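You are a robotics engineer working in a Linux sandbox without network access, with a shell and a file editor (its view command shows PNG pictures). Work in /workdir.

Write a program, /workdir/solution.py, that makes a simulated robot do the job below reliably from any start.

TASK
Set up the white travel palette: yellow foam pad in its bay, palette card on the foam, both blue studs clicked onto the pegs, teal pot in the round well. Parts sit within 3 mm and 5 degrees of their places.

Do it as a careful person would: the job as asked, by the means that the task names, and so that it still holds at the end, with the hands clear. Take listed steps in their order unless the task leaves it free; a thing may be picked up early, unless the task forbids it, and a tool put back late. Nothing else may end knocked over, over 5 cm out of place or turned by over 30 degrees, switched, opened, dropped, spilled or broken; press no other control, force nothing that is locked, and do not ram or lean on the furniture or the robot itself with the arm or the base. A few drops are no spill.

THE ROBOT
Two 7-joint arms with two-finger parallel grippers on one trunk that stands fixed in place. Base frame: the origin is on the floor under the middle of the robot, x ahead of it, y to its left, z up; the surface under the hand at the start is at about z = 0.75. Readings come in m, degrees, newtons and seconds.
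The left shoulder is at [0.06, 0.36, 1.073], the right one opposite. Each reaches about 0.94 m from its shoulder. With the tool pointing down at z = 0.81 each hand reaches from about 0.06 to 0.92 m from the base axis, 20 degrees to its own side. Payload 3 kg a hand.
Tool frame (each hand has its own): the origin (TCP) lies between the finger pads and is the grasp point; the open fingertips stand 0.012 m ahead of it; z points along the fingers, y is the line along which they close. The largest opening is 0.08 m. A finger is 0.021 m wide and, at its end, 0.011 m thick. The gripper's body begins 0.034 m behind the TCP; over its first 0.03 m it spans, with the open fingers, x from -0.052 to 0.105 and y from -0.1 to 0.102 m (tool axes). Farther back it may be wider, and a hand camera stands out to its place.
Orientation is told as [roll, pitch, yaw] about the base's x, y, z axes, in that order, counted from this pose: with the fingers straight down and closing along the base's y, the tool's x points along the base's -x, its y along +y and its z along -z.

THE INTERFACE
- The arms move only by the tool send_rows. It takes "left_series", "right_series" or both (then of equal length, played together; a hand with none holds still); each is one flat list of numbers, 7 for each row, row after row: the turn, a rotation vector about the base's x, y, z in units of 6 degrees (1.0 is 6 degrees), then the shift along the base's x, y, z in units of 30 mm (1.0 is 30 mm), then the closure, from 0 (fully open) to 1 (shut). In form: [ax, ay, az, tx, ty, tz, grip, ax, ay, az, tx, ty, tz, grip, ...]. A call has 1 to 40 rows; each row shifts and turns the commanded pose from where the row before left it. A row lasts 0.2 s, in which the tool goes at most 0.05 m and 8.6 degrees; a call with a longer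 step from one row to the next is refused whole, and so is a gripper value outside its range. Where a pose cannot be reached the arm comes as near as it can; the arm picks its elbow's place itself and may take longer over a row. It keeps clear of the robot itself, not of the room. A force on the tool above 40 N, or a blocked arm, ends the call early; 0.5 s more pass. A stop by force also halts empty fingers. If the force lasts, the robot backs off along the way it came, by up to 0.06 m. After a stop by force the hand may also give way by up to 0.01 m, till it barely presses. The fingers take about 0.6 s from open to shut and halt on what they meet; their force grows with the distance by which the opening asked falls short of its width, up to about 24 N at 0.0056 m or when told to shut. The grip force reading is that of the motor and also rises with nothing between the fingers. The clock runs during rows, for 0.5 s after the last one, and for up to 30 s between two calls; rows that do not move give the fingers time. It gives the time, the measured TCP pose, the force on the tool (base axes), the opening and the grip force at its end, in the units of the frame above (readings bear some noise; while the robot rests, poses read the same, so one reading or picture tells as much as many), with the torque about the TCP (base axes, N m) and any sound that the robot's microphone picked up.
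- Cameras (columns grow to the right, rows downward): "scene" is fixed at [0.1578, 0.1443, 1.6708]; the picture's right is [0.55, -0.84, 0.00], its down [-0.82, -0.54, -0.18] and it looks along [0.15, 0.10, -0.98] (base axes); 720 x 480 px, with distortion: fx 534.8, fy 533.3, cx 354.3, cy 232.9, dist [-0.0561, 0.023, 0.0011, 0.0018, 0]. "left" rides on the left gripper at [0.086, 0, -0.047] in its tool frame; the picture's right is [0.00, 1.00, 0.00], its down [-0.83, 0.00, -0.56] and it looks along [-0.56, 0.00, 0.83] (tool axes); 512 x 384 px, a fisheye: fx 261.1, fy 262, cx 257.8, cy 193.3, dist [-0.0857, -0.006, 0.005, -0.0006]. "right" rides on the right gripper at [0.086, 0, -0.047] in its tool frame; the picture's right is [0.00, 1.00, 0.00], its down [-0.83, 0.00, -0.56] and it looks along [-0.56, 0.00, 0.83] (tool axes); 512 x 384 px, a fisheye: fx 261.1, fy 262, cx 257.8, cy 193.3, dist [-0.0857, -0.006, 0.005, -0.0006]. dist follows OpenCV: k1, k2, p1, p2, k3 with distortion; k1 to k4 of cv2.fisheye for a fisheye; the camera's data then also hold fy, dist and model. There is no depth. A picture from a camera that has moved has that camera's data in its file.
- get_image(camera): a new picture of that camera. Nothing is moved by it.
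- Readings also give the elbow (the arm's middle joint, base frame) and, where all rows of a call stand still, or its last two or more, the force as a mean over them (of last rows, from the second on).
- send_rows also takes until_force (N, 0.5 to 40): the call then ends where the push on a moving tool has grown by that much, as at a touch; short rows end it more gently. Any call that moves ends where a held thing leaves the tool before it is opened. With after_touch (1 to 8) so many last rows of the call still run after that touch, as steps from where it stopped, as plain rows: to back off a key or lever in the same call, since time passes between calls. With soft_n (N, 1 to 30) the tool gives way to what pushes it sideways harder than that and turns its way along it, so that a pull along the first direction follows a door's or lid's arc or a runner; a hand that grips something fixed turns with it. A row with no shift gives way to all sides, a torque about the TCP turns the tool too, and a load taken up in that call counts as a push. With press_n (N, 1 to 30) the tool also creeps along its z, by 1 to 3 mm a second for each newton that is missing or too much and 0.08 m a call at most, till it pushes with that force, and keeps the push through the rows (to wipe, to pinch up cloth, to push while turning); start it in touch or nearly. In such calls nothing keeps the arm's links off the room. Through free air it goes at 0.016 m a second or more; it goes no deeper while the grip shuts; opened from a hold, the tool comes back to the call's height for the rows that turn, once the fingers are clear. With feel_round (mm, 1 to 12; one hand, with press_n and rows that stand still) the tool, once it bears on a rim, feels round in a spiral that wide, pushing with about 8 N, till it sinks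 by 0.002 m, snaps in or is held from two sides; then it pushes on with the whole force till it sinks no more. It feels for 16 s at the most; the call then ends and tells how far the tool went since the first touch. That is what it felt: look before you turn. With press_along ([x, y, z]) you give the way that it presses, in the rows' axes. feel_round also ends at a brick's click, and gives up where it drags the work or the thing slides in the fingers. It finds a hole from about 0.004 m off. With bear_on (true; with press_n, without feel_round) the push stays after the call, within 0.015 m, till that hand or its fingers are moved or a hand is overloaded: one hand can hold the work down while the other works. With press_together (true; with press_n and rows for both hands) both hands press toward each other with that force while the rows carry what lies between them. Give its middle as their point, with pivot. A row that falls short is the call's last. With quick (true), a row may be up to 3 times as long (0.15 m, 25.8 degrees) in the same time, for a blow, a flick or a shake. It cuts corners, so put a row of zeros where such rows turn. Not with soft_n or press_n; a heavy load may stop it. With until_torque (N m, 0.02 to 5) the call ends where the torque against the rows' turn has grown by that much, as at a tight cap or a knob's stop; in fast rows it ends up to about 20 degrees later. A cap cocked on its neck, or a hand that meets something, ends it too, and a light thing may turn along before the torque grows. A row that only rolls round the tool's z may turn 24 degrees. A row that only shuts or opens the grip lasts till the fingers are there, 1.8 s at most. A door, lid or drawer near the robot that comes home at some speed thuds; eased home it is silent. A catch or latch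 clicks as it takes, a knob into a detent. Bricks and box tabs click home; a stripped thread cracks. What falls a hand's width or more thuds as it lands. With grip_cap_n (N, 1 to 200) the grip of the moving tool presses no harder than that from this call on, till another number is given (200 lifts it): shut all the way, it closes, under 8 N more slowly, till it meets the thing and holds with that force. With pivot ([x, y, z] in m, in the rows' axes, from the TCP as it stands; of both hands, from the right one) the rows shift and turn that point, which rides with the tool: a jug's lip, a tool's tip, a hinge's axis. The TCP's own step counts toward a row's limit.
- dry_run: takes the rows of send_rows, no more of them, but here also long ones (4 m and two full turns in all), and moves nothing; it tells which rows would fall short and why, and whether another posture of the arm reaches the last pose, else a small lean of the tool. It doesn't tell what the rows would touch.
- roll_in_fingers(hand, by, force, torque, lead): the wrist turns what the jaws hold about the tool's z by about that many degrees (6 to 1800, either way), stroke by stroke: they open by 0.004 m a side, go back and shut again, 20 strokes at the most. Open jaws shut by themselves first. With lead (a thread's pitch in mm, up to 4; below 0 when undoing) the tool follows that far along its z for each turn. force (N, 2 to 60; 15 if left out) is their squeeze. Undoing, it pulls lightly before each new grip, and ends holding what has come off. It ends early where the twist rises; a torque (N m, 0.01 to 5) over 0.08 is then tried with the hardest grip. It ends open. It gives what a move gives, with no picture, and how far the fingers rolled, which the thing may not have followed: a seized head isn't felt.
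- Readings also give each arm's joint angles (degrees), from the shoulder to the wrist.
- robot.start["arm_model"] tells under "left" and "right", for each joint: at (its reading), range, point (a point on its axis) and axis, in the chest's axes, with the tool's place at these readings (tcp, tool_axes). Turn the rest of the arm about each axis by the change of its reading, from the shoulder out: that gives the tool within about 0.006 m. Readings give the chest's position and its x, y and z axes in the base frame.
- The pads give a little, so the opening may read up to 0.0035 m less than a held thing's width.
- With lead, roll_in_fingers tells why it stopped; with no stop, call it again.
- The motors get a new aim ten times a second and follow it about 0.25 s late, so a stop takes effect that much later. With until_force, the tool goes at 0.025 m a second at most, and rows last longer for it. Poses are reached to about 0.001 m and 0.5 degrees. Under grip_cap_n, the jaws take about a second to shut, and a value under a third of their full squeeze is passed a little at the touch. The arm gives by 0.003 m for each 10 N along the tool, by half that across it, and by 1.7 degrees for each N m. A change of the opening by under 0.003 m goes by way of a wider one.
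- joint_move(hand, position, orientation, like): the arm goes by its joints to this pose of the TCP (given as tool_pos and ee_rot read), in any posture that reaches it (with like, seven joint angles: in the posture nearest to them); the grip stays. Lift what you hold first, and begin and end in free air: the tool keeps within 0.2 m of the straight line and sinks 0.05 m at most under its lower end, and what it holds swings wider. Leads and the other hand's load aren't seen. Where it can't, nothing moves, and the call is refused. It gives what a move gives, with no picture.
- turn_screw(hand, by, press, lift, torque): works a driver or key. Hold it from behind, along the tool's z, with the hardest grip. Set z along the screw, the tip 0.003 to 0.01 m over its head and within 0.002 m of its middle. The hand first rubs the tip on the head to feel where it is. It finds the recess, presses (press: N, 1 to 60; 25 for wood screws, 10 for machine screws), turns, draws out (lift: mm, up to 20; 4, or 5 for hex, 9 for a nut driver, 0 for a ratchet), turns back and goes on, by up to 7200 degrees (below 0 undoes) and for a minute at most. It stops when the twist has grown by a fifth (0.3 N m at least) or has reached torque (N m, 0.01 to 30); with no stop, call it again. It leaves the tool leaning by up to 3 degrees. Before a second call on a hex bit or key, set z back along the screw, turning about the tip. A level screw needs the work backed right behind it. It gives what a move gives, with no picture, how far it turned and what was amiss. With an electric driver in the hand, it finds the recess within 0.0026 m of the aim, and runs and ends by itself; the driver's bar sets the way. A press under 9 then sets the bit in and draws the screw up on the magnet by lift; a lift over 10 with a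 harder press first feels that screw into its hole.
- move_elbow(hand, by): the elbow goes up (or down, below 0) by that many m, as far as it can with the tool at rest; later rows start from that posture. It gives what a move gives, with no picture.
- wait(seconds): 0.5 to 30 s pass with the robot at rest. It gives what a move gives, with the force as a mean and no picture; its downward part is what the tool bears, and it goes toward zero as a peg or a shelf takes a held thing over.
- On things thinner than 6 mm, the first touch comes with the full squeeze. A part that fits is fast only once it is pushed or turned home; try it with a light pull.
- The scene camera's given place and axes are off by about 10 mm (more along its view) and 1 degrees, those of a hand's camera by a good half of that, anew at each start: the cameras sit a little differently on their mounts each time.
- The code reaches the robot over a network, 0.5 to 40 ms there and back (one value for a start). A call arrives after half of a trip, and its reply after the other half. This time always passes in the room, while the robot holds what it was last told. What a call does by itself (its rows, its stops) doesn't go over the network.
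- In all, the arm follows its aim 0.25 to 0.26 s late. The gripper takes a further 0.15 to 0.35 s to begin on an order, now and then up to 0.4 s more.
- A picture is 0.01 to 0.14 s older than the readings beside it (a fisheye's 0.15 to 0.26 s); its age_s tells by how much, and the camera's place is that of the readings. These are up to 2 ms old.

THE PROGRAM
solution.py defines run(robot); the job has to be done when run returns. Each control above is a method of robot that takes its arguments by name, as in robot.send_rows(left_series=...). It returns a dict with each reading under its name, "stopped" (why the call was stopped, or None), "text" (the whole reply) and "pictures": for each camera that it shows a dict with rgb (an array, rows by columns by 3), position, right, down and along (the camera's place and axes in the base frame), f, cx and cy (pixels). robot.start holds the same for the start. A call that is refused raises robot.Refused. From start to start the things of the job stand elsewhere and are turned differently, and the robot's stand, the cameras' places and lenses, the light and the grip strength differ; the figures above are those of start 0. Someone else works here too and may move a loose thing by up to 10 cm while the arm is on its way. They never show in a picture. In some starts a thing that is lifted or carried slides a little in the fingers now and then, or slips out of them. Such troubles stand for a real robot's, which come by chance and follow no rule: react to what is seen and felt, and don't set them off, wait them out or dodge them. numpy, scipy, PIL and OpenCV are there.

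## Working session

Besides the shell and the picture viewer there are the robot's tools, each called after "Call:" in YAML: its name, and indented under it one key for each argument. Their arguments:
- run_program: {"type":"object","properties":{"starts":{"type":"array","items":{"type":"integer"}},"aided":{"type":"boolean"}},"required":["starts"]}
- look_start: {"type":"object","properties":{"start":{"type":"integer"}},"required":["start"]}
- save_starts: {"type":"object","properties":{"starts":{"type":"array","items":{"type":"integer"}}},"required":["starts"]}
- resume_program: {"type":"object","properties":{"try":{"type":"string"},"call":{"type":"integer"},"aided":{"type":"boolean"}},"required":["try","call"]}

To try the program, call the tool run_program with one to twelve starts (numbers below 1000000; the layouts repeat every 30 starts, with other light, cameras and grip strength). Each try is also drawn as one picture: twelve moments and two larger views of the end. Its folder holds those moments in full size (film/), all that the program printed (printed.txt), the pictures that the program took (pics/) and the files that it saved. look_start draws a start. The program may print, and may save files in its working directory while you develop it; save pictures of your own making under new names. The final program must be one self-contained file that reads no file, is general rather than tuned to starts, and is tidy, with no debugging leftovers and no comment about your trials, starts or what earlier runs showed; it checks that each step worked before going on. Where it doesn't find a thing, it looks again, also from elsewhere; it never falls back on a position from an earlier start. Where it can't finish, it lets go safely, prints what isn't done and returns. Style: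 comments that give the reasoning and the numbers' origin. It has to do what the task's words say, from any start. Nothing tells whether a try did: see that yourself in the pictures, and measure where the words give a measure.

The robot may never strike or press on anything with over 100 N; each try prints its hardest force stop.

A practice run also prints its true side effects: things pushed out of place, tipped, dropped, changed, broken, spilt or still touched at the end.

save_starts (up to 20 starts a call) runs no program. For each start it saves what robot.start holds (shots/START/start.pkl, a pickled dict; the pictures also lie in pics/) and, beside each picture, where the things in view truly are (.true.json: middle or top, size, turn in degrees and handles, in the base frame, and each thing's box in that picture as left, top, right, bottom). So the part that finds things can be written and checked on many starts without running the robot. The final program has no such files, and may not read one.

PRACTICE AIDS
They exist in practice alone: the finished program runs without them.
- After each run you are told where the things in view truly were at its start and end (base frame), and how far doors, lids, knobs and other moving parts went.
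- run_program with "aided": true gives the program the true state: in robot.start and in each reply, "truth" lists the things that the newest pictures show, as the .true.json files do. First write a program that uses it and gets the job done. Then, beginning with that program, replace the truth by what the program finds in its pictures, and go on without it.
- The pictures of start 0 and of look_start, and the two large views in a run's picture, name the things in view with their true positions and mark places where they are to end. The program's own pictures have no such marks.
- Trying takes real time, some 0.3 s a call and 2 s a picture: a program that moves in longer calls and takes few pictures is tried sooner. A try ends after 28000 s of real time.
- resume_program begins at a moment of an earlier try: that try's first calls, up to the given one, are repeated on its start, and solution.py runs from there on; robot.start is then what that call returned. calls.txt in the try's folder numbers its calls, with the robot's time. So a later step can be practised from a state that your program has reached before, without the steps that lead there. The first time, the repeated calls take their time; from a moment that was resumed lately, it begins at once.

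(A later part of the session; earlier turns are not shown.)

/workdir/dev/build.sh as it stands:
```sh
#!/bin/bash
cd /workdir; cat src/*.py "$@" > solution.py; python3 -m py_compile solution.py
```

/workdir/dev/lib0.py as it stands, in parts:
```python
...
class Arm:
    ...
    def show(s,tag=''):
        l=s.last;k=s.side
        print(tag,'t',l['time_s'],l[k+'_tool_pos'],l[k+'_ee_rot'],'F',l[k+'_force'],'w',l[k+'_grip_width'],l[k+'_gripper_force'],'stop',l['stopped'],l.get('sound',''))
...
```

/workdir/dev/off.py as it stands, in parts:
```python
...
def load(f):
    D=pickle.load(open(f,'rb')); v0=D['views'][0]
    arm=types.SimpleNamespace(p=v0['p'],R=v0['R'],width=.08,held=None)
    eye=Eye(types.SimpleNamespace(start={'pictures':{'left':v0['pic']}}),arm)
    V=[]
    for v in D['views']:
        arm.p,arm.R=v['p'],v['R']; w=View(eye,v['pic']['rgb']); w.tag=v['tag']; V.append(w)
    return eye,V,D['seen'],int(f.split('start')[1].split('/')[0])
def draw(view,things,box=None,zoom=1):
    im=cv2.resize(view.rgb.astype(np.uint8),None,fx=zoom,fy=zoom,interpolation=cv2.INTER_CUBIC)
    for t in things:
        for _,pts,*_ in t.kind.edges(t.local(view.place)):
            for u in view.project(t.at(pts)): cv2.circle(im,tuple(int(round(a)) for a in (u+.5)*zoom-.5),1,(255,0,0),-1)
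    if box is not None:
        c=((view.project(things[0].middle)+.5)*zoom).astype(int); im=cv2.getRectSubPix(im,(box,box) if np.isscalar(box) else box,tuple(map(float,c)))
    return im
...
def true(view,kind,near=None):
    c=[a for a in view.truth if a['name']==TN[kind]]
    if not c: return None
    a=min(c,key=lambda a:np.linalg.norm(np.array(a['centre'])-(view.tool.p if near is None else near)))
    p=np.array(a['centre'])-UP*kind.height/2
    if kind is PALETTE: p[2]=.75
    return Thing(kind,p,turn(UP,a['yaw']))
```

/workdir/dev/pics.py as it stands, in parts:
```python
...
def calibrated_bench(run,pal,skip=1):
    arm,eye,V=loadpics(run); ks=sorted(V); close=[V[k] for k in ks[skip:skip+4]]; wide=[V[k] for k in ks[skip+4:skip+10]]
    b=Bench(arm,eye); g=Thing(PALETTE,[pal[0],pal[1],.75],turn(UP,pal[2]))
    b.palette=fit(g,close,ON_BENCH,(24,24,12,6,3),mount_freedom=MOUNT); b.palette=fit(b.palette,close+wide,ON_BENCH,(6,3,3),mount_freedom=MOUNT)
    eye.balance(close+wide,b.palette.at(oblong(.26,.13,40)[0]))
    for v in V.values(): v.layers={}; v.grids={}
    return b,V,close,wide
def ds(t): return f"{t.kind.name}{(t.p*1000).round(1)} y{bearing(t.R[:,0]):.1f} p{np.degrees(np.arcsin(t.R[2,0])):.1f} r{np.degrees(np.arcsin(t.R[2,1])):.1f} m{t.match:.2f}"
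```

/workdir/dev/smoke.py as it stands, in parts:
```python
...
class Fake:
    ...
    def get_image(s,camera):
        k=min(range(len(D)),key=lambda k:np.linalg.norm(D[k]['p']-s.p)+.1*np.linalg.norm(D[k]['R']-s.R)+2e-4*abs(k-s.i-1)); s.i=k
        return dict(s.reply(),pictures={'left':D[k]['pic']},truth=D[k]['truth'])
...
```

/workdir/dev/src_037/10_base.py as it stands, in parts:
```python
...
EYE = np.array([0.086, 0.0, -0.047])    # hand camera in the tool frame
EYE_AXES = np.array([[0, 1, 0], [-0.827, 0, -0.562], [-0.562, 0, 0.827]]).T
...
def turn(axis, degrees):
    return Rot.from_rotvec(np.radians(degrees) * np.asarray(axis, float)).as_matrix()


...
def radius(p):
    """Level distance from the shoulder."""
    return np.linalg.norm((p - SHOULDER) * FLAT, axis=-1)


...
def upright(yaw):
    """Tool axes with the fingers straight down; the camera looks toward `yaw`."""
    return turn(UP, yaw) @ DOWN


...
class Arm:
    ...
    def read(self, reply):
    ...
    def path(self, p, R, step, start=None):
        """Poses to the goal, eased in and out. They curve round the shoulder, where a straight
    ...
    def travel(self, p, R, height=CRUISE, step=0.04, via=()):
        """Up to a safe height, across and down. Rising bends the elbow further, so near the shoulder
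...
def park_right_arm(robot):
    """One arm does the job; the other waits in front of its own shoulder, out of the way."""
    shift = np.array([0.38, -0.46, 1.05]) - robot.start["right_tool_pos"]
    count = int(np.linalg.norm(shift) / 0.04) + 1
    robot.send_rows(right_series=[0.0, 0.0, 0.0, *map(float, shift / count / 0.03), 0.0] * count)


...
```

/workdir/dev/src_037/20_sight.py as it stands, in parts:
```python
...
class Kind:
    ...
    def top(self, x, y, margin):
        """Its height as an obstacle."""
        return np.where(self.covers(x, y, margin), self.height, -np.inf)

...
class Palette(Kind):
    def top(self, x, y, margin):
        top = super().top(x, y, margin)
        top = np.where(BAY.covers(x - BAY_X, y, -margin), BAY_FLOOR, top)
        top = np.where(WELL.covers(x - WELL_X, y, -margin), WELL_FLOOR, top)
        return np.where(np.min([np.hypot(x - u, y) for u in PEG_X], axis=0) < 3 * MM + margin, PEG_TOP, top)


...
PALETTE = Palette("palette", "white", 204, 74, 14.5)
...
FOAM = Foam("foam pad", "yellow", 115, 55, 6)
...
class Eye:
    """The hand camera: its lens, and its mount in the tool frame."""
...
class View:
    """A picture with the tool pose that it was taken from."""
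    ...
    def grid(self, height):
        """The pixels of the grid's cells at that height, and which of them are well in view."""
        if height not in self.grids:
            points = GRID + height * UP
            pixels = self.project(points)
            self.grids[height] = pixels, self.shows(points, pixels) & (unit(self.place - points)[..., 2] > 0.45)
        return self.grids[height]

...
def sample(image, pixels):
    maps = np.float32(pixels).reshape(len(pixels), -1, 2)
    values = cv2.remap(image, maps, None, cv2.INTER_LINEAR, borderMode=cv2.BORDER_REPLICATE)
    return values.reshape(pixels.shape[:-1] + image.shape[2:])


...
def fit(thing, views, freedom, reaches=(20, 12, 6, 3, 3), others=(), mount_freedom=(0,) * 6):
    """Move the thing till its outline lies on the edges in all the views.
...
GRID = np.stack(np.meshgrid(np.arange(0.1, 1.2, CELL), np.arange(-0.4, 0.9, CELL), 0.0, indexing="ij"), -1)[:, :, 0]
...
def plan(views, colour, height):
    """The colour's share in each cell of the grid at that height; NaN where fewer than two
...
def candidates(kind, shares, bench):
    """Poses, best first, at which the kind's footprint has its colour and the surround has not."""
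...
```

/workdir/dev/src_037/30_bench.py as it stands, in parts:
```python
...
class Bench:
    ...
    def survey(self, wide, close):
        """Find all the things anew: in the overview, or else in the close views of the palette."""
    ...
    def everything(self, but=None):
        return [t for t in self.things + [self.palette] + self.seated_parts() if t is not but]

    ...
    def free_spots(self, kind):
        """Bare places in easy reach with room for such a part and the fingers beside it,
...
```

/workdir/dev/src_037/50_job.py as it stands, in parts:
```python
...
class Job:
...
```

View /workdir/dev/v.png

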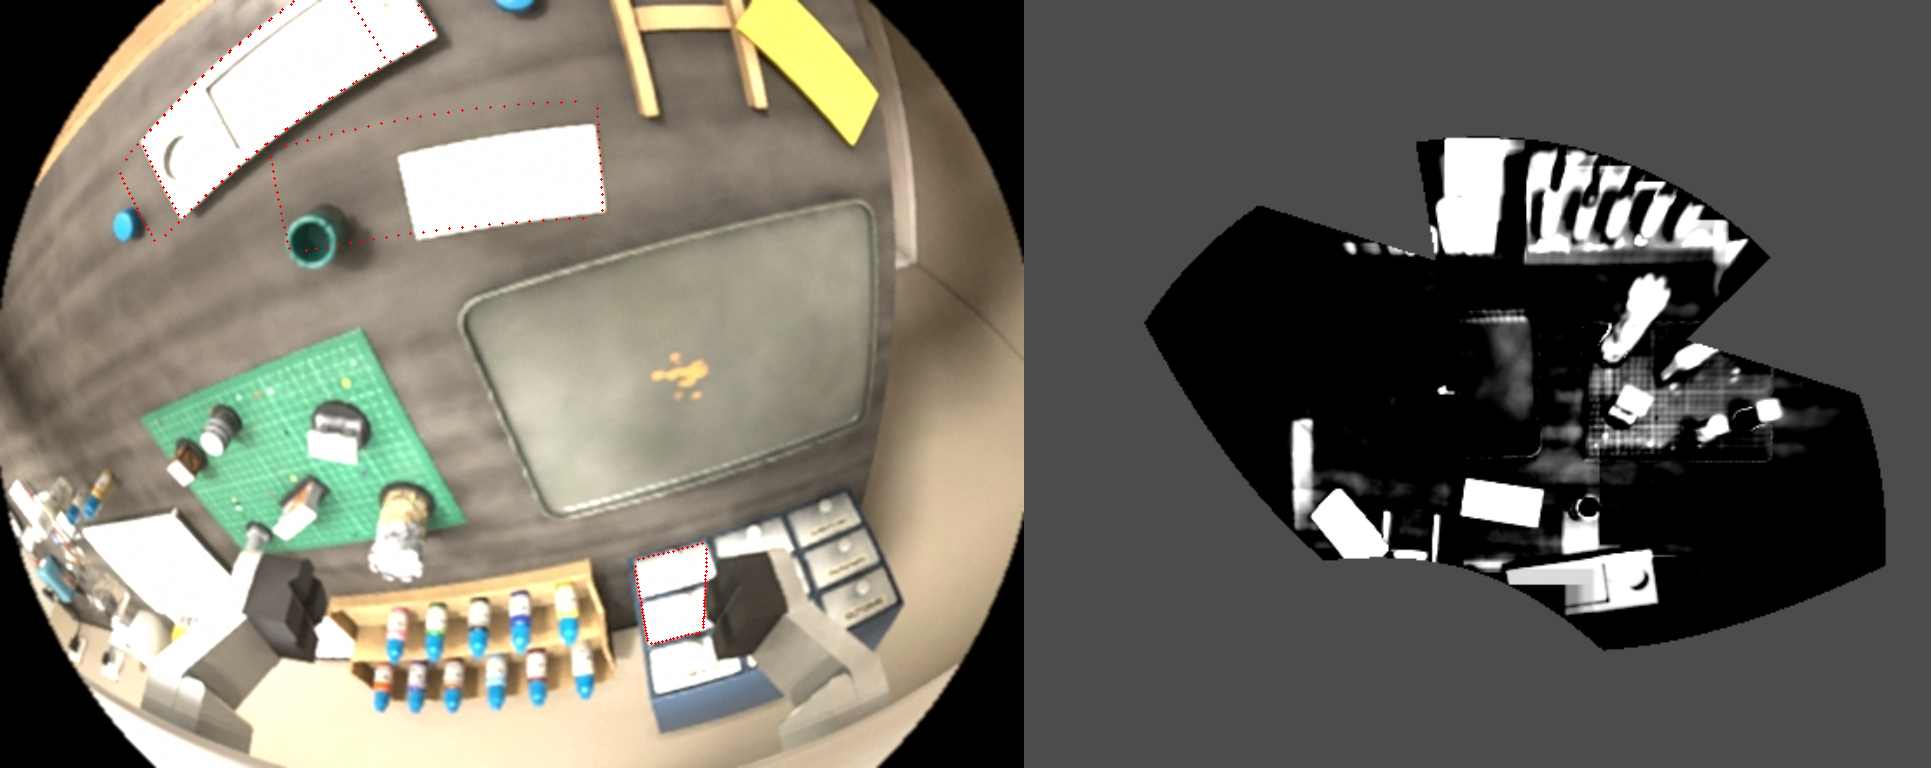

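```bash
cd /workdir && cat > dev/x11.py <<'EOF'


# ======== dev: look at the wall ========
def run(robot):
    park_right_arm(robot); job=Job(robot); arm=job.arm
    for p,yaw,pitch in (((.42,.45,1.15),0,-50),((.42,.1,1.15),0,-50),((.42,.25,1.0),0,-60),((.42,.25,1.3),0,-50)):
        ok=arm.travel(np.array(p),upright(yaw)@turn([0,1,0],pitch)); print(ok,arm.p)
        robot.get_image(camera='left')
EOF
dev/build.sh dev/x11.py
```

```text
(no output)
```

Call:
run_program:
  starts: [1054]
  aided: true

```text
start 1054: the program ran to its end; ended at 17 s after 9 calls; force stops 0; side effects: none; picture: runs/039_start1054/film.png
truly, at the start (base frame, m): travel palette middle [0.363, 0.104, 0.761], turned -82.0 degrees; yellow foam pad middle [0.441, 0.434, 0.761], turned 42.0 degrees; palette card middle [0.484, 0.215, 0.75], turned 81.0 degrees; teal water pot middle [0.472, 0.102, 0.765], turned 9.0 degrees; blue press stud middle [0.373, 0.258, 0.757], turned -54.0 degrees; blue press stud middle [0.387, -0.054, 0.757], turned 170.0 degrees; pad rest middle [0.406, 0.348, 0.757], turned -94.0 degrees; model barrel middle [0.578, -0.062, 0.77], turned -90.0 degrees; palette lid middle [0.65, 0.315, 0.756], turned -89.0 degrees; model wall middle [0.675, -0.038, 0.77], turned -66.0 degrees; model crate middle [0.6, -0.135, 0.767], turned -78.0 degrees; model altar middle [0.615, 0.04, 0.766], turned -118.0 degrees; model tower middle [0.705, 0.055, 0.788], turned -90.0 degrees; work mat middle [0.645, -0.04, 0.751], turned -90.0 degrees; model pillar middle [0.71, -0.125, 0.779], turned -65.0 degrees; bottle cap middle [0.595, -0.315, 0.808], turned -82.0 degrees
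truly, at the end (base frame, m): travel palette middle [0.363, 0.104, 0.761], turned -82.0 degrees; yellow foam pad middle [0.441, 0.434, 0.761], turned 42.0 degrees; palette card middle [0.484, 0.215, 0.75], turned 81.0 degrees; teal water pot middle [0.472, 0.102, 0.765], turned 9.0 degrees; blue press stud middle [0.373, 0.258, 0.757], turned -54.0 degrees; blue press stud middle [0.387, -0.054, 0.757], turned 170.0 degrees; bottle cap middle [0.595, -0.315, 0.808], turned -82.0 degrees; light flesh paint bottle middle [0.595, -0.315, 0.784], turned -82.0 degrees
True [0.4194 0.4506 1.1497]
True [0.4196 0.099  1.1508]
True [0.4201 0.2507 1.    ]
True [0.4183 0.2495 1.2999]
```

```bash
cd /workdir && dev/build.sh && ls runs/039_start1054/pics; python3 - <<'EOF'
import cv2,glob,numpy as np,json
fs=sorted(glob.glob('/workdir/runs/039_start1054/pics/*_left.png'))[1:]
ims=[cv2.resize(cv2.imread(f),None,fx=1.5,fy=1.5) for f in fs]
for f in fs: print(json.load(open(f[:-3]+'json')))
cv2.imwrite('/workdir/dev/v.png',np.vstack([np.hstack(ims[:2]),np.hstack(ims[2:])]))
EOF
```

```text
000_left.json
000_left.png
000_right.json
000_right.png
000_scene.json
000_scene.png
004_left.json
004_left.png
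006_left.json
006_left.png
009_left.json
009_left.png
011_left.json
011_left.png
{'position': [0.327, 0.4505, 1.1151], 'right': [-0.0022, 1.0, -0.0001], 'down': [0.102, 0.0004, 0.9948], 'along': [0.9947, 0.0022, -0.1019], 'f': 261.1, 'cx': 257.8, 'cy': 193.3, 'fy': 262.0, 'dist': [-0.0857, -0.006, 0.005, -0.0006], 'model': 'fisheye', 'age_s': 0.199}
{'position': [0.3274, 0.0989, 1.1159], 'right': [-0.0025, 1.0, -0.0005], 'down': [0.102, 0.0007, 0.9948], 'along': [0.9948, 0.0024, -0.1019], 'f': 261.1, 'cx': 257.8, 'cy': 193.3, 'fy': 262.0, 'dist': [-0.0857, -0.006, 0.005, -0.0006], 'model': 'fisheye', 'age_s': 0.204}
{'position': [0.3355, 0.2503, 0.95], 'right': [-0.0028, 1.0, -0.002], 'down': [-0.0735, 0.0017, 0.9973], 'along': [0.9973, 0.003, 0.0735], 'f': 261.1, 'cx': 257.8, 'cy': 193.3, 'fy': 262.0, 'dist': [-0.0857, -0.006, 0.005, -0.0006], 'model': 'fisheye', 'age_s': 0.186}
{'position': [0.3261, 0.2494, 1.2648], 'right': [0.0009, 1.0, 0.0006], 'down': [0.0989, -0.0008, 0.9951], 'along': [0.9951, -0.0009, -0.0989], 'f': 261.1, 'cx': 257.8, 'cy': 193.3, 'fy': 262.0, 'dist': [-0.0857, -0.006, 0.005, -0.0006], 'model': 'fisheye', 'age_s': 0.201}
```

View /workdir/dev/v.png

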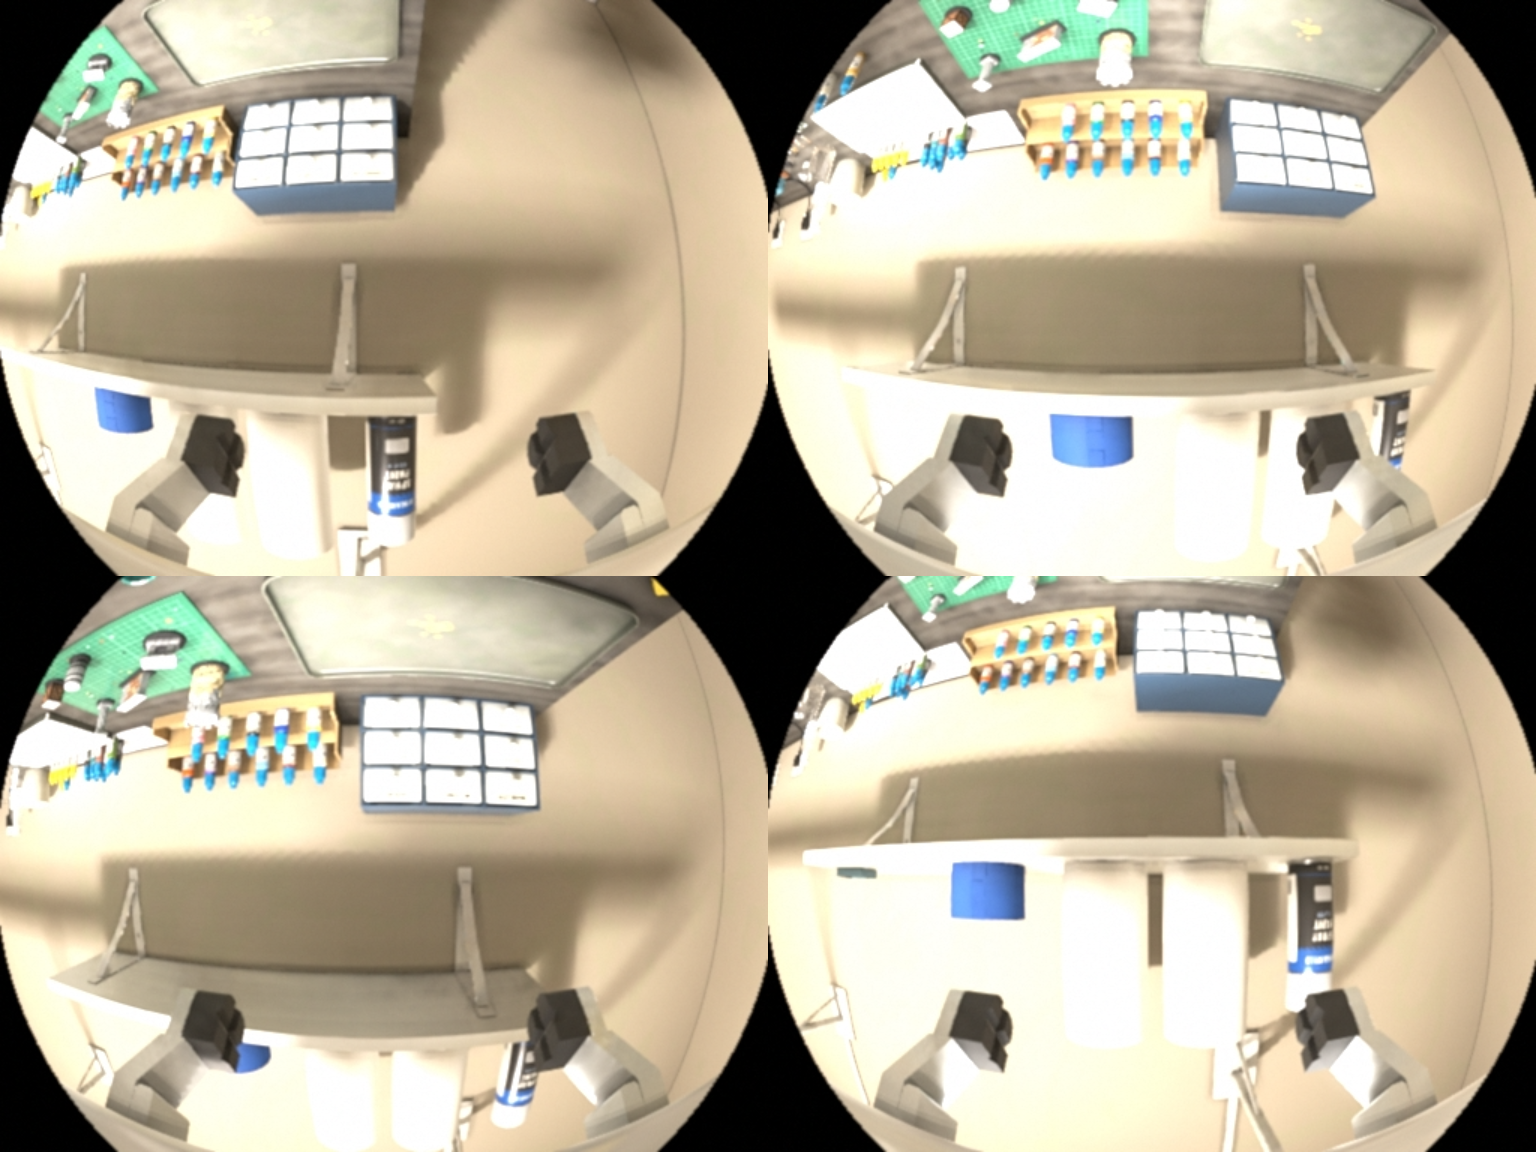

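```bash
cd /workdir
cat dev/strip.py; awk '{printf "%s:%s:%s ", $1,$2,substr($4,1,1)}' runs/037_start1046/calls.txt | cut -c1-3000
```

```text
# low pictures (pick / hold / hover) of a run, with times
import sys,glob,json,os,numpy as np,cv2
run=sys.argv[1]; t0,t1=map(float,sys.argv[2:4]); zmax=float(sys.argv[4]) if len(sys.argv)>4 else .895
T={int(l.split()[0]):float(l.split()[1]) for l in open(f'/workdir/runs/{run}/calls.txt')}
fs=sorted(glob.glob(f'/workdir/runs/{run}/pics/*_left.png'),key=lambda f:int(os.path.basename(f).split('_')[0]))[1:]
G=[float(l.split()[1]) for l in open(f'/workdir/runs/{run}/calls.txt') if 'get_image' in l]
ims=[]
for f,t in zip(fs,G):
    j=json.load(open(f[:-4]+'.json'))
    if t0<=t<=t1 and j['position'][2]<zmax:
        im=cv2.resize(cv2.imread(f)[40:360,96:416],(180,180),interpolation=cv2.INTER_AREA); cv2.putText(im,f"{t:.0f}s #{os.path.basename(f).split('_')[0]}",(2,12),0,.45,(0,0,255),1); ims.append(im)
print(len(fs),len(G),len(ims))
while len(ims)%9: ims.append(ims[0]*0)
cv2.imwrite('/workdir/dev/v.png',np.vstack([np.hstack(ims[i:i+9]) for i in range(0,len(ims),9)]))
1:3.7:s 2:6.3:s 3:6.3:g 4:10.3:s 5:10.3:g 6:15.4:s 7:15.4:g 8:20.9:s 9:20.9:g 10:25.1:s 11:25.1:g 12:29.2:s 13:29.2:g 14:33.6:s 15:33.6:g 16:37.7:s 17:37.8:g 18:40.9:s 19:40.9:g 20:43.8:s 21:43.8:g 22:49.8:s 23:49.8:g 24:52.7:s 25:52.7:g 26:55.7:s 27:55.7:g 28:59.3:s 29:59.3:g 30:63.6:s 31:63.6:g 32:69.1:s 33:69.1:g 34:73.2:s 35:73.2:g 36:77.3:s 37:77.3:g 38:81.7:s 39:81.7:g 40:85.7:s 41:85.7:g 42:88.8:s 43:88.8:g 44:91.8:s 45:91.8:g 46:97.7:s 47:97.7:g 48:100.7:s 49:100.7:g 50:103.6:s 51:103.6:g 52:114.5:s 53:119.2:s 54:127.2:s 55:128.3:s 56:130.2:s 57:134.6:s 58:134.6:g 59:139.1:s 60:139.1:g 61:143.8:s 62:143.8:g 63:168.5:s 64:176.0:s 65:176.0:g 66:178.6:s 67:179.5:s 68:180.8:s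 69:181.6:s 70:186.5:s 71:188.0:s 72:189.3:s 73:190.7:s 74:194.7:s 75:194.7:g 76:199.4:s 77:199.4:g 78:203.5:s 79:203.5:g 80:207.4:s 81:207.4:g 82:210.4:s 83:210.4:g 84:213.3:s 85:213.3:g 86:219.3:s 87:219.3:g 88:222.2:s 89:222.2:g 90:225.3:s 91:225.3:g 92:239.1:s 93:239.1:g 94:243.6:s 95:243.6:g 96:248.3:s 97:248.3:g 98:280.2:s 99:283.4:s 100:283.4:g 101:286.0:s 102:286.7:s 103:287.4:s 104:288.1:s 105:288.8:s 106:289.5:s 107:291.1:s 108:295.9:s 109:297.4:s 110:298.7:s 111:299.6:s 112:302.9:s 113:302.9:g 114:307.1:s 115:307.1:g 116:311.8:s 117:311.8:g 118:315.4:s 119:315.4:g 120:318.5:s 121:318.5:g 122:321.4:s 123:321.4:g 124:327.4:s 125:327.4:g 126:330.3:s 127:330.3:g 128:333.3:s 129:333.3:g 130:347.5:s 131:347.5:g 132:352.2:s 133:352.2:g 134:356.8:s 135:356.8:g 136:388.3:s 137:392.2:s 138:392.2:g 139:394.6:s 140:395.4:s 141:396.1:s 142:397.4:s 143:398.4:s 144:400.3:s 145:401.6:s 146:401.6:g 147:407.0:s 148:408.3:s 149:409.7:s 150:410.8:s 151:414.1:s 152:414.1:g 153:418.7:s 154:418.7:g 155:423.4:s 156:423.4:g 157:455.3:s 158:462.9:s 159:462.9:g 160:465.5:s 161:466.4:s 162:467.1:s 163:467.8:s 164:469.5:s 165:474.2:s 166:475.7:s 167:477.0:s 168:478.0:s 169:481.9:s 170:481.9:g 171:486.6:s 172:486.6:g 173:490.8:s 174:490.8:g 175:494.6:s 176:494.6:g 177:497.6:s 178:497.6:g 179:500.5:s 180:500.5:g 181:506.5:s 182:506.5:g 183:509.4:s 184:509.4:g 185:512.5:s 186:512.5:g 187:526.6:s 188:526.6:g 189:531.2:s 190:531.2:g 191:535.9:s 192:535.9:g 193:568.0:s 194:571.2:s 195:571.2:g 196:573.8:s 197:575.1:s 198:576.1:s 199:580.8:s 200:582.3:s 201:583.6:s 202:585.0:s 203:588.4:s 204:588.4:g 205:592.5:s 206:592.5:g 207:597.3:s 208:597.3:g 209:600.8:s 210:600.8:g 211:604.0:s 212:604.0:g 213:606.9:s 214:606.9:g 215:612.9:s 216:612.9:g 217:615.8:s 218:615.8:g 219:618.7:s 220:618.7:g 221:632.8:s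 222:632.8:g 223:637.5:s 224:637.5:g 225:642.1:s 226:642.1:g 227:672.2:s 228:676.1:s 229:676.1:g 230:678.7:s 231:679.6:s 232:680.3:s 233:681.1:s 234:682.7:s 235:684.8:s 236:686.8:s 237:686.8:g 238:692.3:s 239:693.6:s 240:695.0:s 241:696.1:s 242:699.4:s 243:699.4:g 244:704.0:s 245:704.0:g 246:708.7:s 247:708.7:g 248:730.0:s 249:737.1:s 250:737.2:g 251:739.5:s 252:740.3:s 253:741.9:s 254:743.6:s 255:745.8:s 256:745.8:g 257:751.8:s 258:753.3:s 259:754.6:s 260:755.8:s 261:758.9:s 262:758.9:g 263:763.4:s 26
```

View /workdir/runs/037_start1046/film.png

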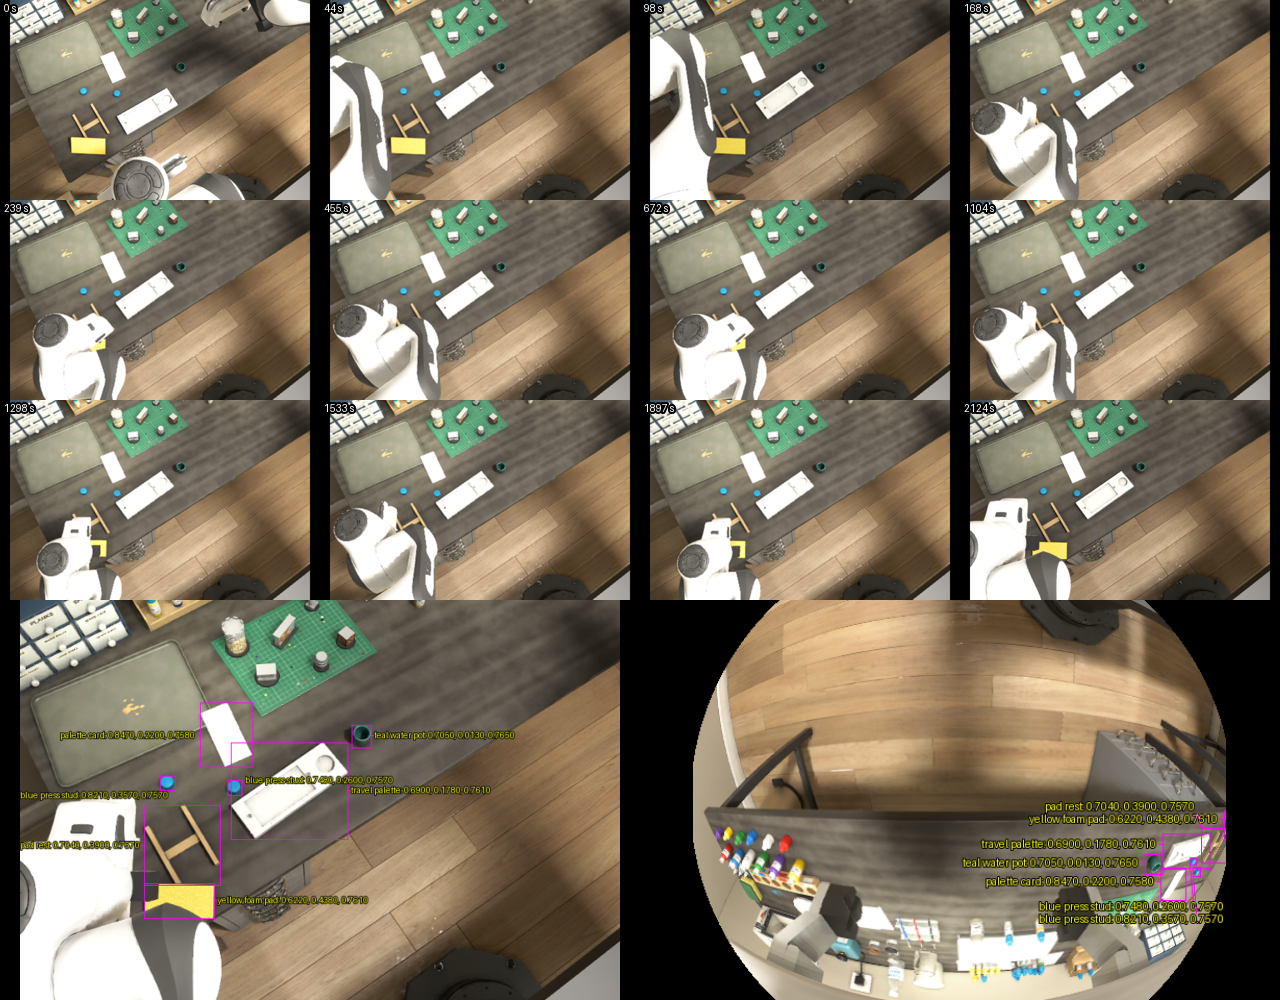

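```bash
cd /workdir && python3 dev/strip.py 037_start1046 130 1300 .90
```

```text
207 207 28
```

View /workdir/dev/v.png

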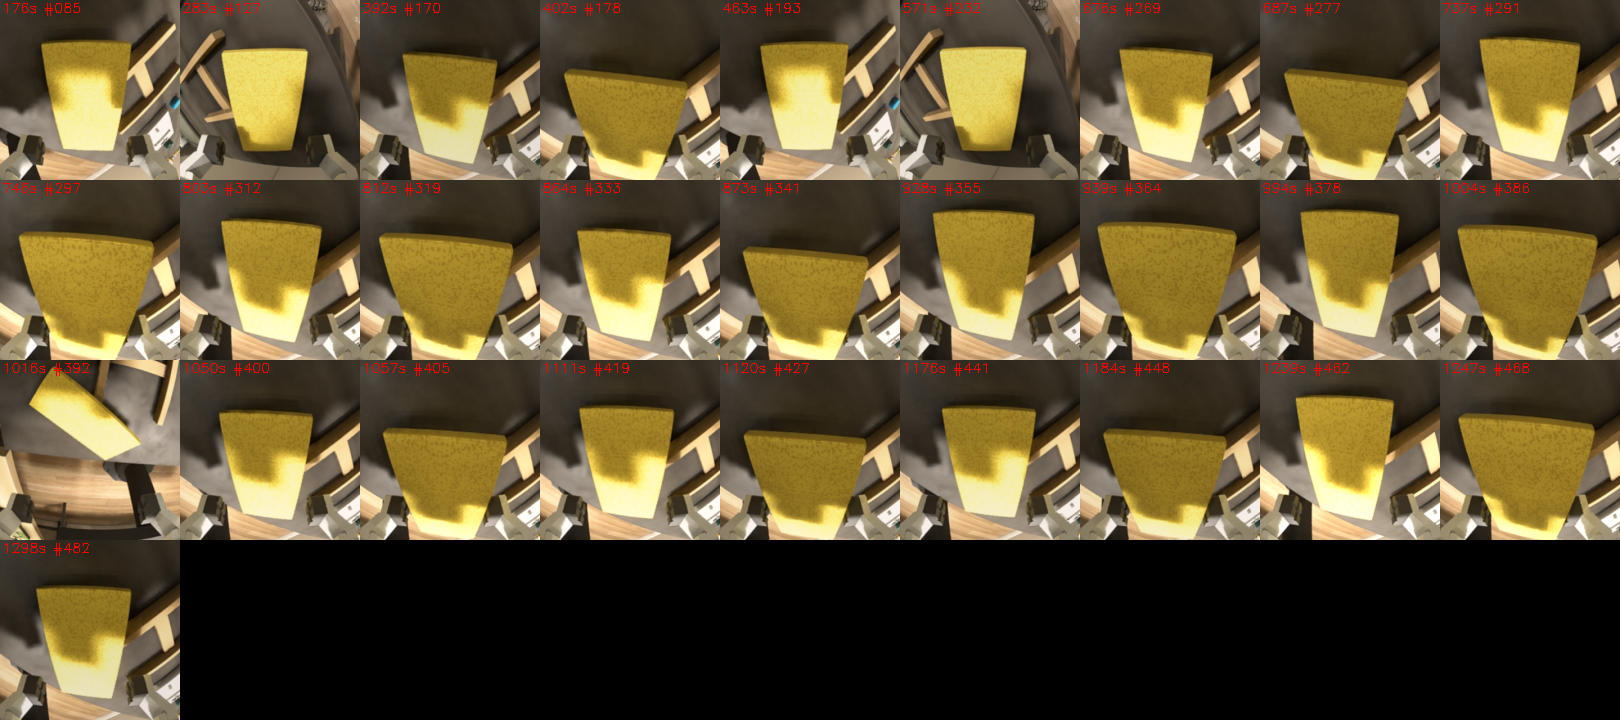

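```bash
cd /workdir && cat > dev/h13.py <<'EOF'
exec(open('/workdir/dev/pics.py').read())
b,V,close,wide=calibrated_bench('037_start1046',(.69,.178,-86),skip=14)
print(sorted(V)[:30]); print(ds(b.palette))
b.survey(wide,close)
for t in b.things: print(ds(t))
t0=time.time(); S=list(b.free_spots(FOAM)); print(len(S),time.time()-t0); print([ds(s) for s in S[:5]])
im=np.zeros(GRID.shape[:2]+(3,),np.uint8); im[b.hull]=(60,60,60); im[b.bare]+=np.uint8((0,100,0))
for t in b.everything(): im[t.top(GRID)>0,2]=255
im[(abs(radius(GRID)-.765)<.0015)|(abs(radius(GRID)-.34)<.0015)]=255
pv=np.nanmedian([np.where(v.grid(.75)[1][...,None],sample(v.rgb,v.grid(.75)[0]),np.nan) for v in wide],axis=0)
pv=np.uint8(np.nan_to_num(pv))[...,::-1]
cv2.imwrite('dev/v.png',cv2.resize(np.vstack([im[140:400][::-1,::-1],pv[140:400][::-1,::-1]]),None,fx=2.2,fy=2.2))
EOF
python3 dev/h13.py 2>&1 | grep -v -i warn
```

```text
  pv=np.nanmedian([np.where(v.grid(.75)[1][...,None],sample(v.rgb,v.grid(.75)[0]),np.nan) for v in wide],axis=0)
[4, 6, 9, 12, 14, 17, 19, 22, 24, 27, 30, 32, 35, 37, 40, 43, 45, 48, 50, 53, 55, 58, 61, 63, 66, 76, 78, 81, 85, 97]
palette[690.2 177.9 750. ] y-85.8 p0.0 r0.0 m0.96
foam pad[642.2 431.1 768.2] y54.0 p0.8 r-25.4 m0.86
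card[848.3 220.  758.2] y173.1 p-7.9 r0.1 m1.00
stud[748.3 259.8 750. ] y0.0 p0.0 r-0.2 m0.88
stud[821.9 357.2 750.2] y-0.0 p1.5 r1.7 m0.87
pot[708.6  18.  750.7] y-0.4 p5.8 r8.3 m0.83
pad rest[700.7 392.4 750. ] y-0.2 p0.0 r0.0 m0.73
lid[1000.8  361.9  750. ] y84.1 p0.0 r0.0 m0.67
cutting mat[945.  15. 750.] y91.9 p0.0 r0.0 m0.66
3 2.5219626426696777
['foam pad[670. -55. 750.] y0.0 p0.0 r0.0 m0.00', 'foam pad[685. -70. 750.] y0.0 p0.0 r0.0 m0.00', 'foam pad[670. -70. 750.] y0.0 p0.0 r0.0 m0.00']
```

View /workdir/dev/v.png

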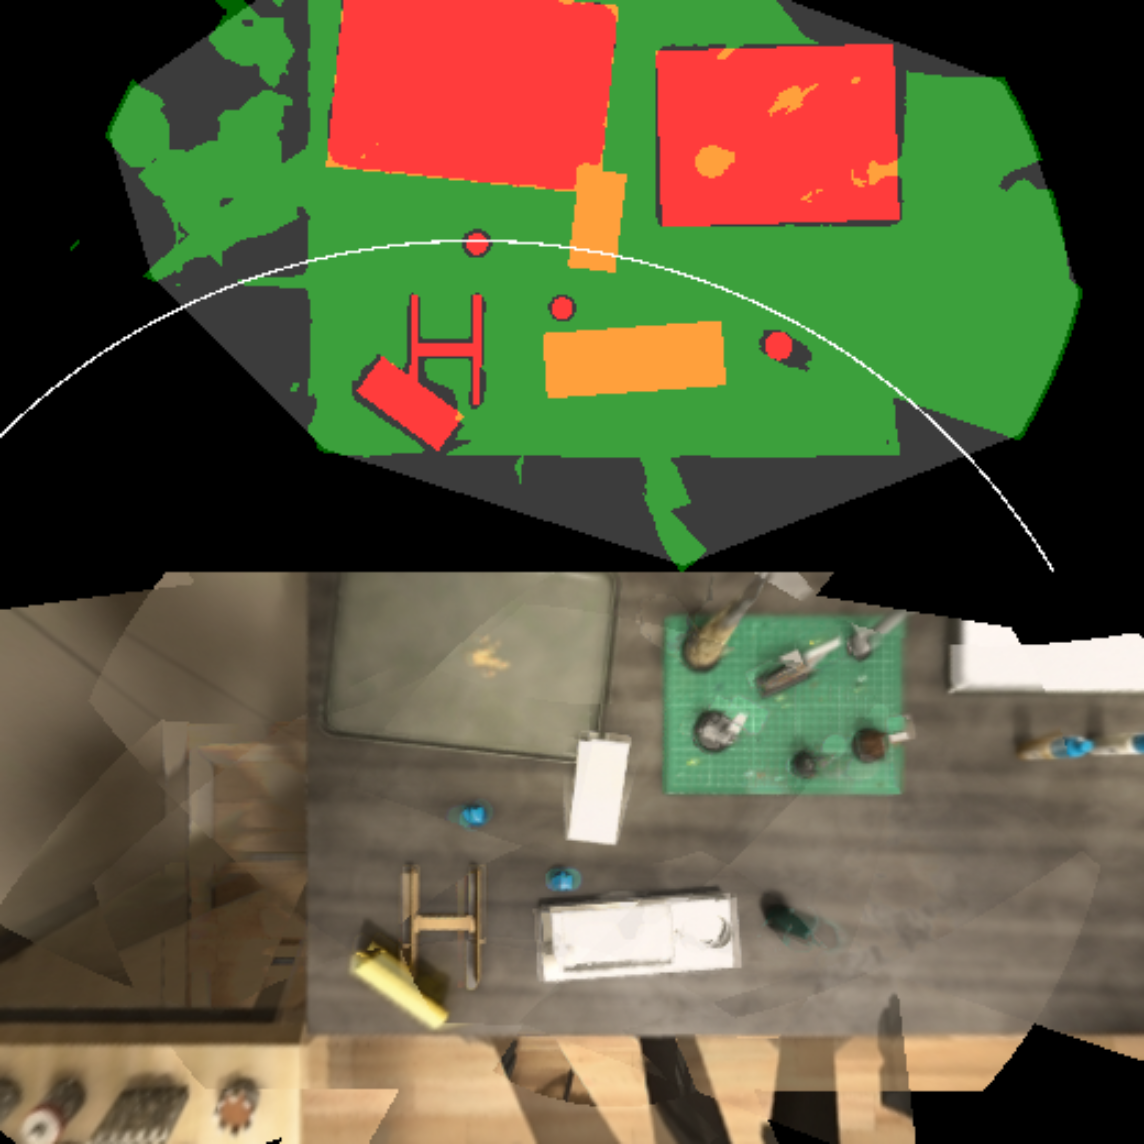

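```bash
cd /workdir
cat > dev/h14.py <<'EOF'
# true and false palette sightings in the first pictures of all runs
exec(open('/workdir/dev/pics.py').read())
import warnings; warnings.simplefilter('ignore')
def first(run):
    d=f'/workdir/runs/{run}/pics/'
    def pic(f):
        j=json.load(open(f[:-4]+'.json')); j={k:(np.array(v) if isinstance(v,list) else v) for k,v in j.items()}; j['rgb']=np.array(Image.open(f).convert('RGB')); return j
    fs=sorted(glob.glob(d+'*_left.png'),key=lambda f:int(os.path.basename(f).split('_')[0]))
    axes=lambda j:Rot.from_matrix(np.array([j[k] for k in('right','down','along')]).T).as_matrix()
    p0=pic(fs[0]); R0=axes(p0)@Rot.from_matrix(EYE_AXES).as_matrix().T
    arm=types.SimpleNamespace(p=p0['position']-R0@EYE,R=R0,width=.08,held=None,popped=False)
    eye=Eye(types.SimpleNamespace(start={'pictures':{'left':p0}}),arm); m=eye.mount; V=[]
    for f in fs:
        j=pic(f)
        if j['position'][2]<1.0: break
        arm.R=axes(j)@m.R.T; arm.p=j['position']-arm.R@m.p; V.append(View(eye,j['rgb']))
    return V
def truepal(n):
    def walk(o):
        if isinstance(o,dict):
            if o.get('name')=='travel palette': yield o
            for v in o.values(): yield from walk(v)
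        if isinstance(o,list):
            for v in o: yield from walk(v)
    for f in glob.glob(f'/workdir/shots/{n%30}/**/*.true.json',recursive=True):
        for o in walk(json.load(open(f))): return np.array(o['centre'])
def sight(v):
    shares=np.fmax(*(plan([v],c,.75+PALETTE.height) for c in("white","yellow")))
    return [f for f in (fit(g,[v],(15,15,15,0,0,8)) for g in candidates(PALETTE,shares,.75)) if abs(f.p[2]-.75)<.03 and f.evidence>.3*74]
if __name__=='__main__':
  seen=set()
  for d in sorted(glob.glob('/workdir/runs/0[23]*_start*'))[::-1]:
    run=os.path.basename(d); n=int(run.split('start')[1])
    if n in seen or run[:3] in('035','036','038','039') or run<'026': continue
    seen.add(n); T=truepal(n); out=[]
    for v in first(run):
        S=sight(v); tr=[f for f in S if np.linalg.norm((f.p-T)[:2])<.02]; fa=[f for f in S if np.linalg.norm((f.p-T)[:2])>.11 and f.evidence>.4*74]
        out.append('%.2f'%(max([f.evidence for f in tr],default=0)/74)+''.join(' F(%.2f %.2f r%.2f e%.2f)'%(*f.p[:2],radius(f.p),f.evidence/74) for f in fa))
    print(n,n%30,'%.2f %.2f'%tuple(T[:2]),' | '.join(out),flush=True)
EOF
timeout 570 python3 dev/h14.py
```

```text
1055 5 0.62 0.18 0.96 F(0.79 0.41 r0.73 e0.42) | 0.89
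1054 4 0.36 0.10 0.00 F(0.87 0.36 r0.81 e0.69) F(0.90 0.27 r0.85 e0.73) | 0.77 F(0.95 0.26 r0.89 e0.80)
1053 3 0.65 0.11 1.00 | 1.00
1052 2 0.60 0.11 0.89 F(0.39 0.40 r0.33 e0.41) | 0.84 F(0.72 0.34 r0.66 e0.42)
1051 1 0.69 0.21 0.60 | 0.87
1050 0 0.34 0.15 1.00 | 0.00 F(0.83 0.45 r0.78 e0.46) F(0.80 0.12 r0.78 e0.51) | 1.00
1049 29 0.35 0.30 1.00 F(0.88 0.61 r0.86 e0.60) F(0.89 0.52 r0.85 e0.59) | 0.00 F(0.83 0.03 r0.84 e0.43) | 1.00
1048 28 0.50 0.25 0.98 | 1.00
1047 27 0.53 0.17 1.00 F(0.99 0.38 r0.93 e0.77) F(1.04 0.48 r0.99 e0.42) | 1.00
1046 26 0.63 0.20 0.57 | 0.71 | 0.59 | 1.00
1045 25 0.58 0.23 0.87 | 1.00
1044 24 0.64 0.19 0.59 F(0.39 0.30 r0.33 e0.50) F(0.39 0.37 r0.33 e0.42) | 0.66 | 0.59 | 1.00
1043 23 0.48 0.28 0.98 | 1.00
1042 22 0.63 0.12 1.00 | 1.00
1041 21 0.66 0.12 0.93 | 0.59 | 0.57 | 1.00
1040 20 0.59 0.22 0.87 | 0.95
1039 19 0.45 0.15 1.00 F(1.00 0.41 r0.94 e0.64) | 1.00
1038 18 0.66 0.05 0.00 F(0.35 0.29 r0.30 e0.42) | 0.59 | 0.42 | 1.00
1037 17 0.37 0.08 1.00 F(0.93 0.24 r0.88 e0.44) F(0.92 0.44 r0.86 e0.42) F(0.88 0.37 r0.82 e0.66) | 0.89 F(0.92 0.26 r0.86 e0.55)
1036 16 0.64 0.15 1.00 | 0.86
1035 15 0.64 0.18 1.00 | 0.80
1034 14 0.64 0.19 1.00 | 0.59 | 0.57 | 1.00
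1033 13 0.66 0.14 0.86 F(0.43 0.28 r0.38 e0.41) | 0.59 | 0.60 F(0.32 0.26 r0.27 e0.50) | 1.00
1032 12 0.64 0.17 1.00 | 0.57 | 0.00 | 1.00
384 24 0.64 0.19 0.77 | 0.93
380 20 0.59 0.22 0.80 | 1.00
377 17 0.37 0.08 1.00 F(0.85 0.36 r0.79 e0.64) | 0.92 F(0.95 0.26 r0.90 e0.60)
372 12 0.64 0.17 0.89 F(0.82 0.21 r0.77 e0.41) | 0.59 | 0.57 | 1.00
371 11 0.58 0.10 0.95 F(0.39 0.53 r0.37 e0.41) | 1.00
370 10 0.59 0.19 0.87 | 0.98
368 8 0.62 0.17 0.84 F(0.80 0.41 r0.74 e0.41) | 0.82
364 4 0.36 0.10 0.00 F(0.86 0.37 r0.80 e0.77) F(0.93 0.43 r0.87 e0.41) F(0.99 0.36 r0.93 e0.78) | 0.80 F(0.86 0.08 r0.85 e0.66)
354 24 0.64 0.19 0.73 | 0.91
350 20 0.59 0.22 1.00 | 1.00
341 11 0.58 0.10 0.93 | 1.00
340 10 0.59 0.19 1.00 | 0.96
338 8 0.62 0.17 1.00 | 0.96
334 4 0.36 0.10 1.00 F(0.87 0.37 r0.81 e0.69) F(0.92 0.43 r0.87 e0.41) | 0.77 F(0.94 0.26 r0.89 e0.69)Traceback (most recent call last):
  File "/workdir/dev/h14.py", line 36, in <module>
    for v in first(run):
             ~~~~~^^^^^
  File "/workdir/dev/h14.py", line 10, in first
    p0=pic(fs[0]); R0=axes(p0)@Rot.from_matrix(EYE_AXES).as_matrix().T
           ~~^^^
IndexError: list index out of range
```

```bash
cd /workdir && cat > dev/h15.py <<'EOF'
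__name__='x'
exec(open('/workdir/dev/h14.py').read())
ims=[]
for run in ('034_start1034','034_start1032','034_start1038'):
    for v in first(run)[1:3]:
        S=sight(v); print(run,[ds(f)+' e%.2f'%(f.evidence/74) for f in S])
        shares=np.fmax(*(plan([v],c,.75+PALETTE.height) for c in("white","yellow")))
        print('   ',[ds(g) for g in candidates(PALETTE,shares,.75)])
        ims.append(draw(v,S))
show(ims,2)
EOF
python3 dev/h15.py
```

```text
034_start1034 ['palette[629.9 191.3 755.9] y85.0 p0.0 r0.0 m0.69 e0.59', 'palette[621.2 249.6 779.4] y85.1 p0.0 r0.0 m0.58 e0.37']
    ['palette[640.  187.5 750. ] y86.3 p0.0 r0.0 m0.67', 'palette[435.  182.5 750. ] y90.2 p0.0 r0.0 m0.48', 'palette[642.5 237.5 750. ] y86.3 p0.0 r0.0 m0.43', 'palette[700.  467.5 750. ] y47.1 p0.0 r0.0 m0.42']
034_start1034 ['palette[623.4 191.8 756.5] y84.9 p0.0 r0.0 m0.68 e0.57']
    ['palette[647.5 187.5 750. ] y86.3 p0.0 r0.0 m0.56', 'palette[320.  377.5 750. ] y90.2 p0.0 r0.0 m0.47', 'palette[477.5 515.  750. ] y39.2 p0.0 r0.0 m0.45', 'palette[440.  477.5 750. ] y51.0 p0.0 r0.0 m0.43']
034_start1032 ['palette[631.6 168.8 756.8] y80.2 p0.0 r0.0 m0.68 e0.57']
    ['palette[640. 165. 750.] y82.4 p0.0 r0.0 m0.61', 'palette[645. 215. 750.] y78.4 p0.0 r0.0 m0.42', 'palette[805. 270. 750.] y98.0 p0.0 r0.0 m0.41', 'palette[632.5 115.  750. ] y86.3 p0.0 r0.0 m0.38']
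034_start1032 ['palette[618.8 171.9 759.2] y81.9 p0.0 r0.0 m0.68 e0.57']
    ['palette[312.5 380.  750. ] y94.1 p0.0 r0.0 m0.68', 'palette[475. 485. 750.] y35.3 p0.0 r0.0 m0.55', 'palette[627.5 167.5 750. ] y82.4 p0.0 r0.0 m0.55', 'palette[315. 330. 750.] y94.1 p0.0 r0.0 m0.52']
034_start1038 ['palette[658.1  58.1 752.6] y74.7 p0.0 r0.0 m0.69 e0.59']
    ['palette[672.5  50.  750. ] y74.5 p0.0 r0.0 m0.57', 'palette[702.5 367.5 750. ] y0.0 p0.0 r0.0 m0.47', 'palette[650.  367.5 750. ] y0.0 p0.0 r0.0 m0.42', 'palette[435. 225. 750.] y86.3 p0.0 r0.0 m0.41']
034_start1038 ['palette[654.4  59.6 749.8] y74.8 p0.0 r0.0 m0.57 e0.42', 'palette[318.3 258.6 756.6] y90.0 p0.0 r0.0 m0.49 e0.32']
    ['palette[320. 365. 750.] y94.1 p0.0 r0.0 m0.60', 'palette[655.   62.5 750. ] y74.5 p0.0 r0.0 m0.56', 'palette[322.5 265.  750. ] y90.2 p0.0 r0.0 m0.53', 'palette[315.  432.5 750. ] y94.1 p0.0 r0.0 m0.49']
```

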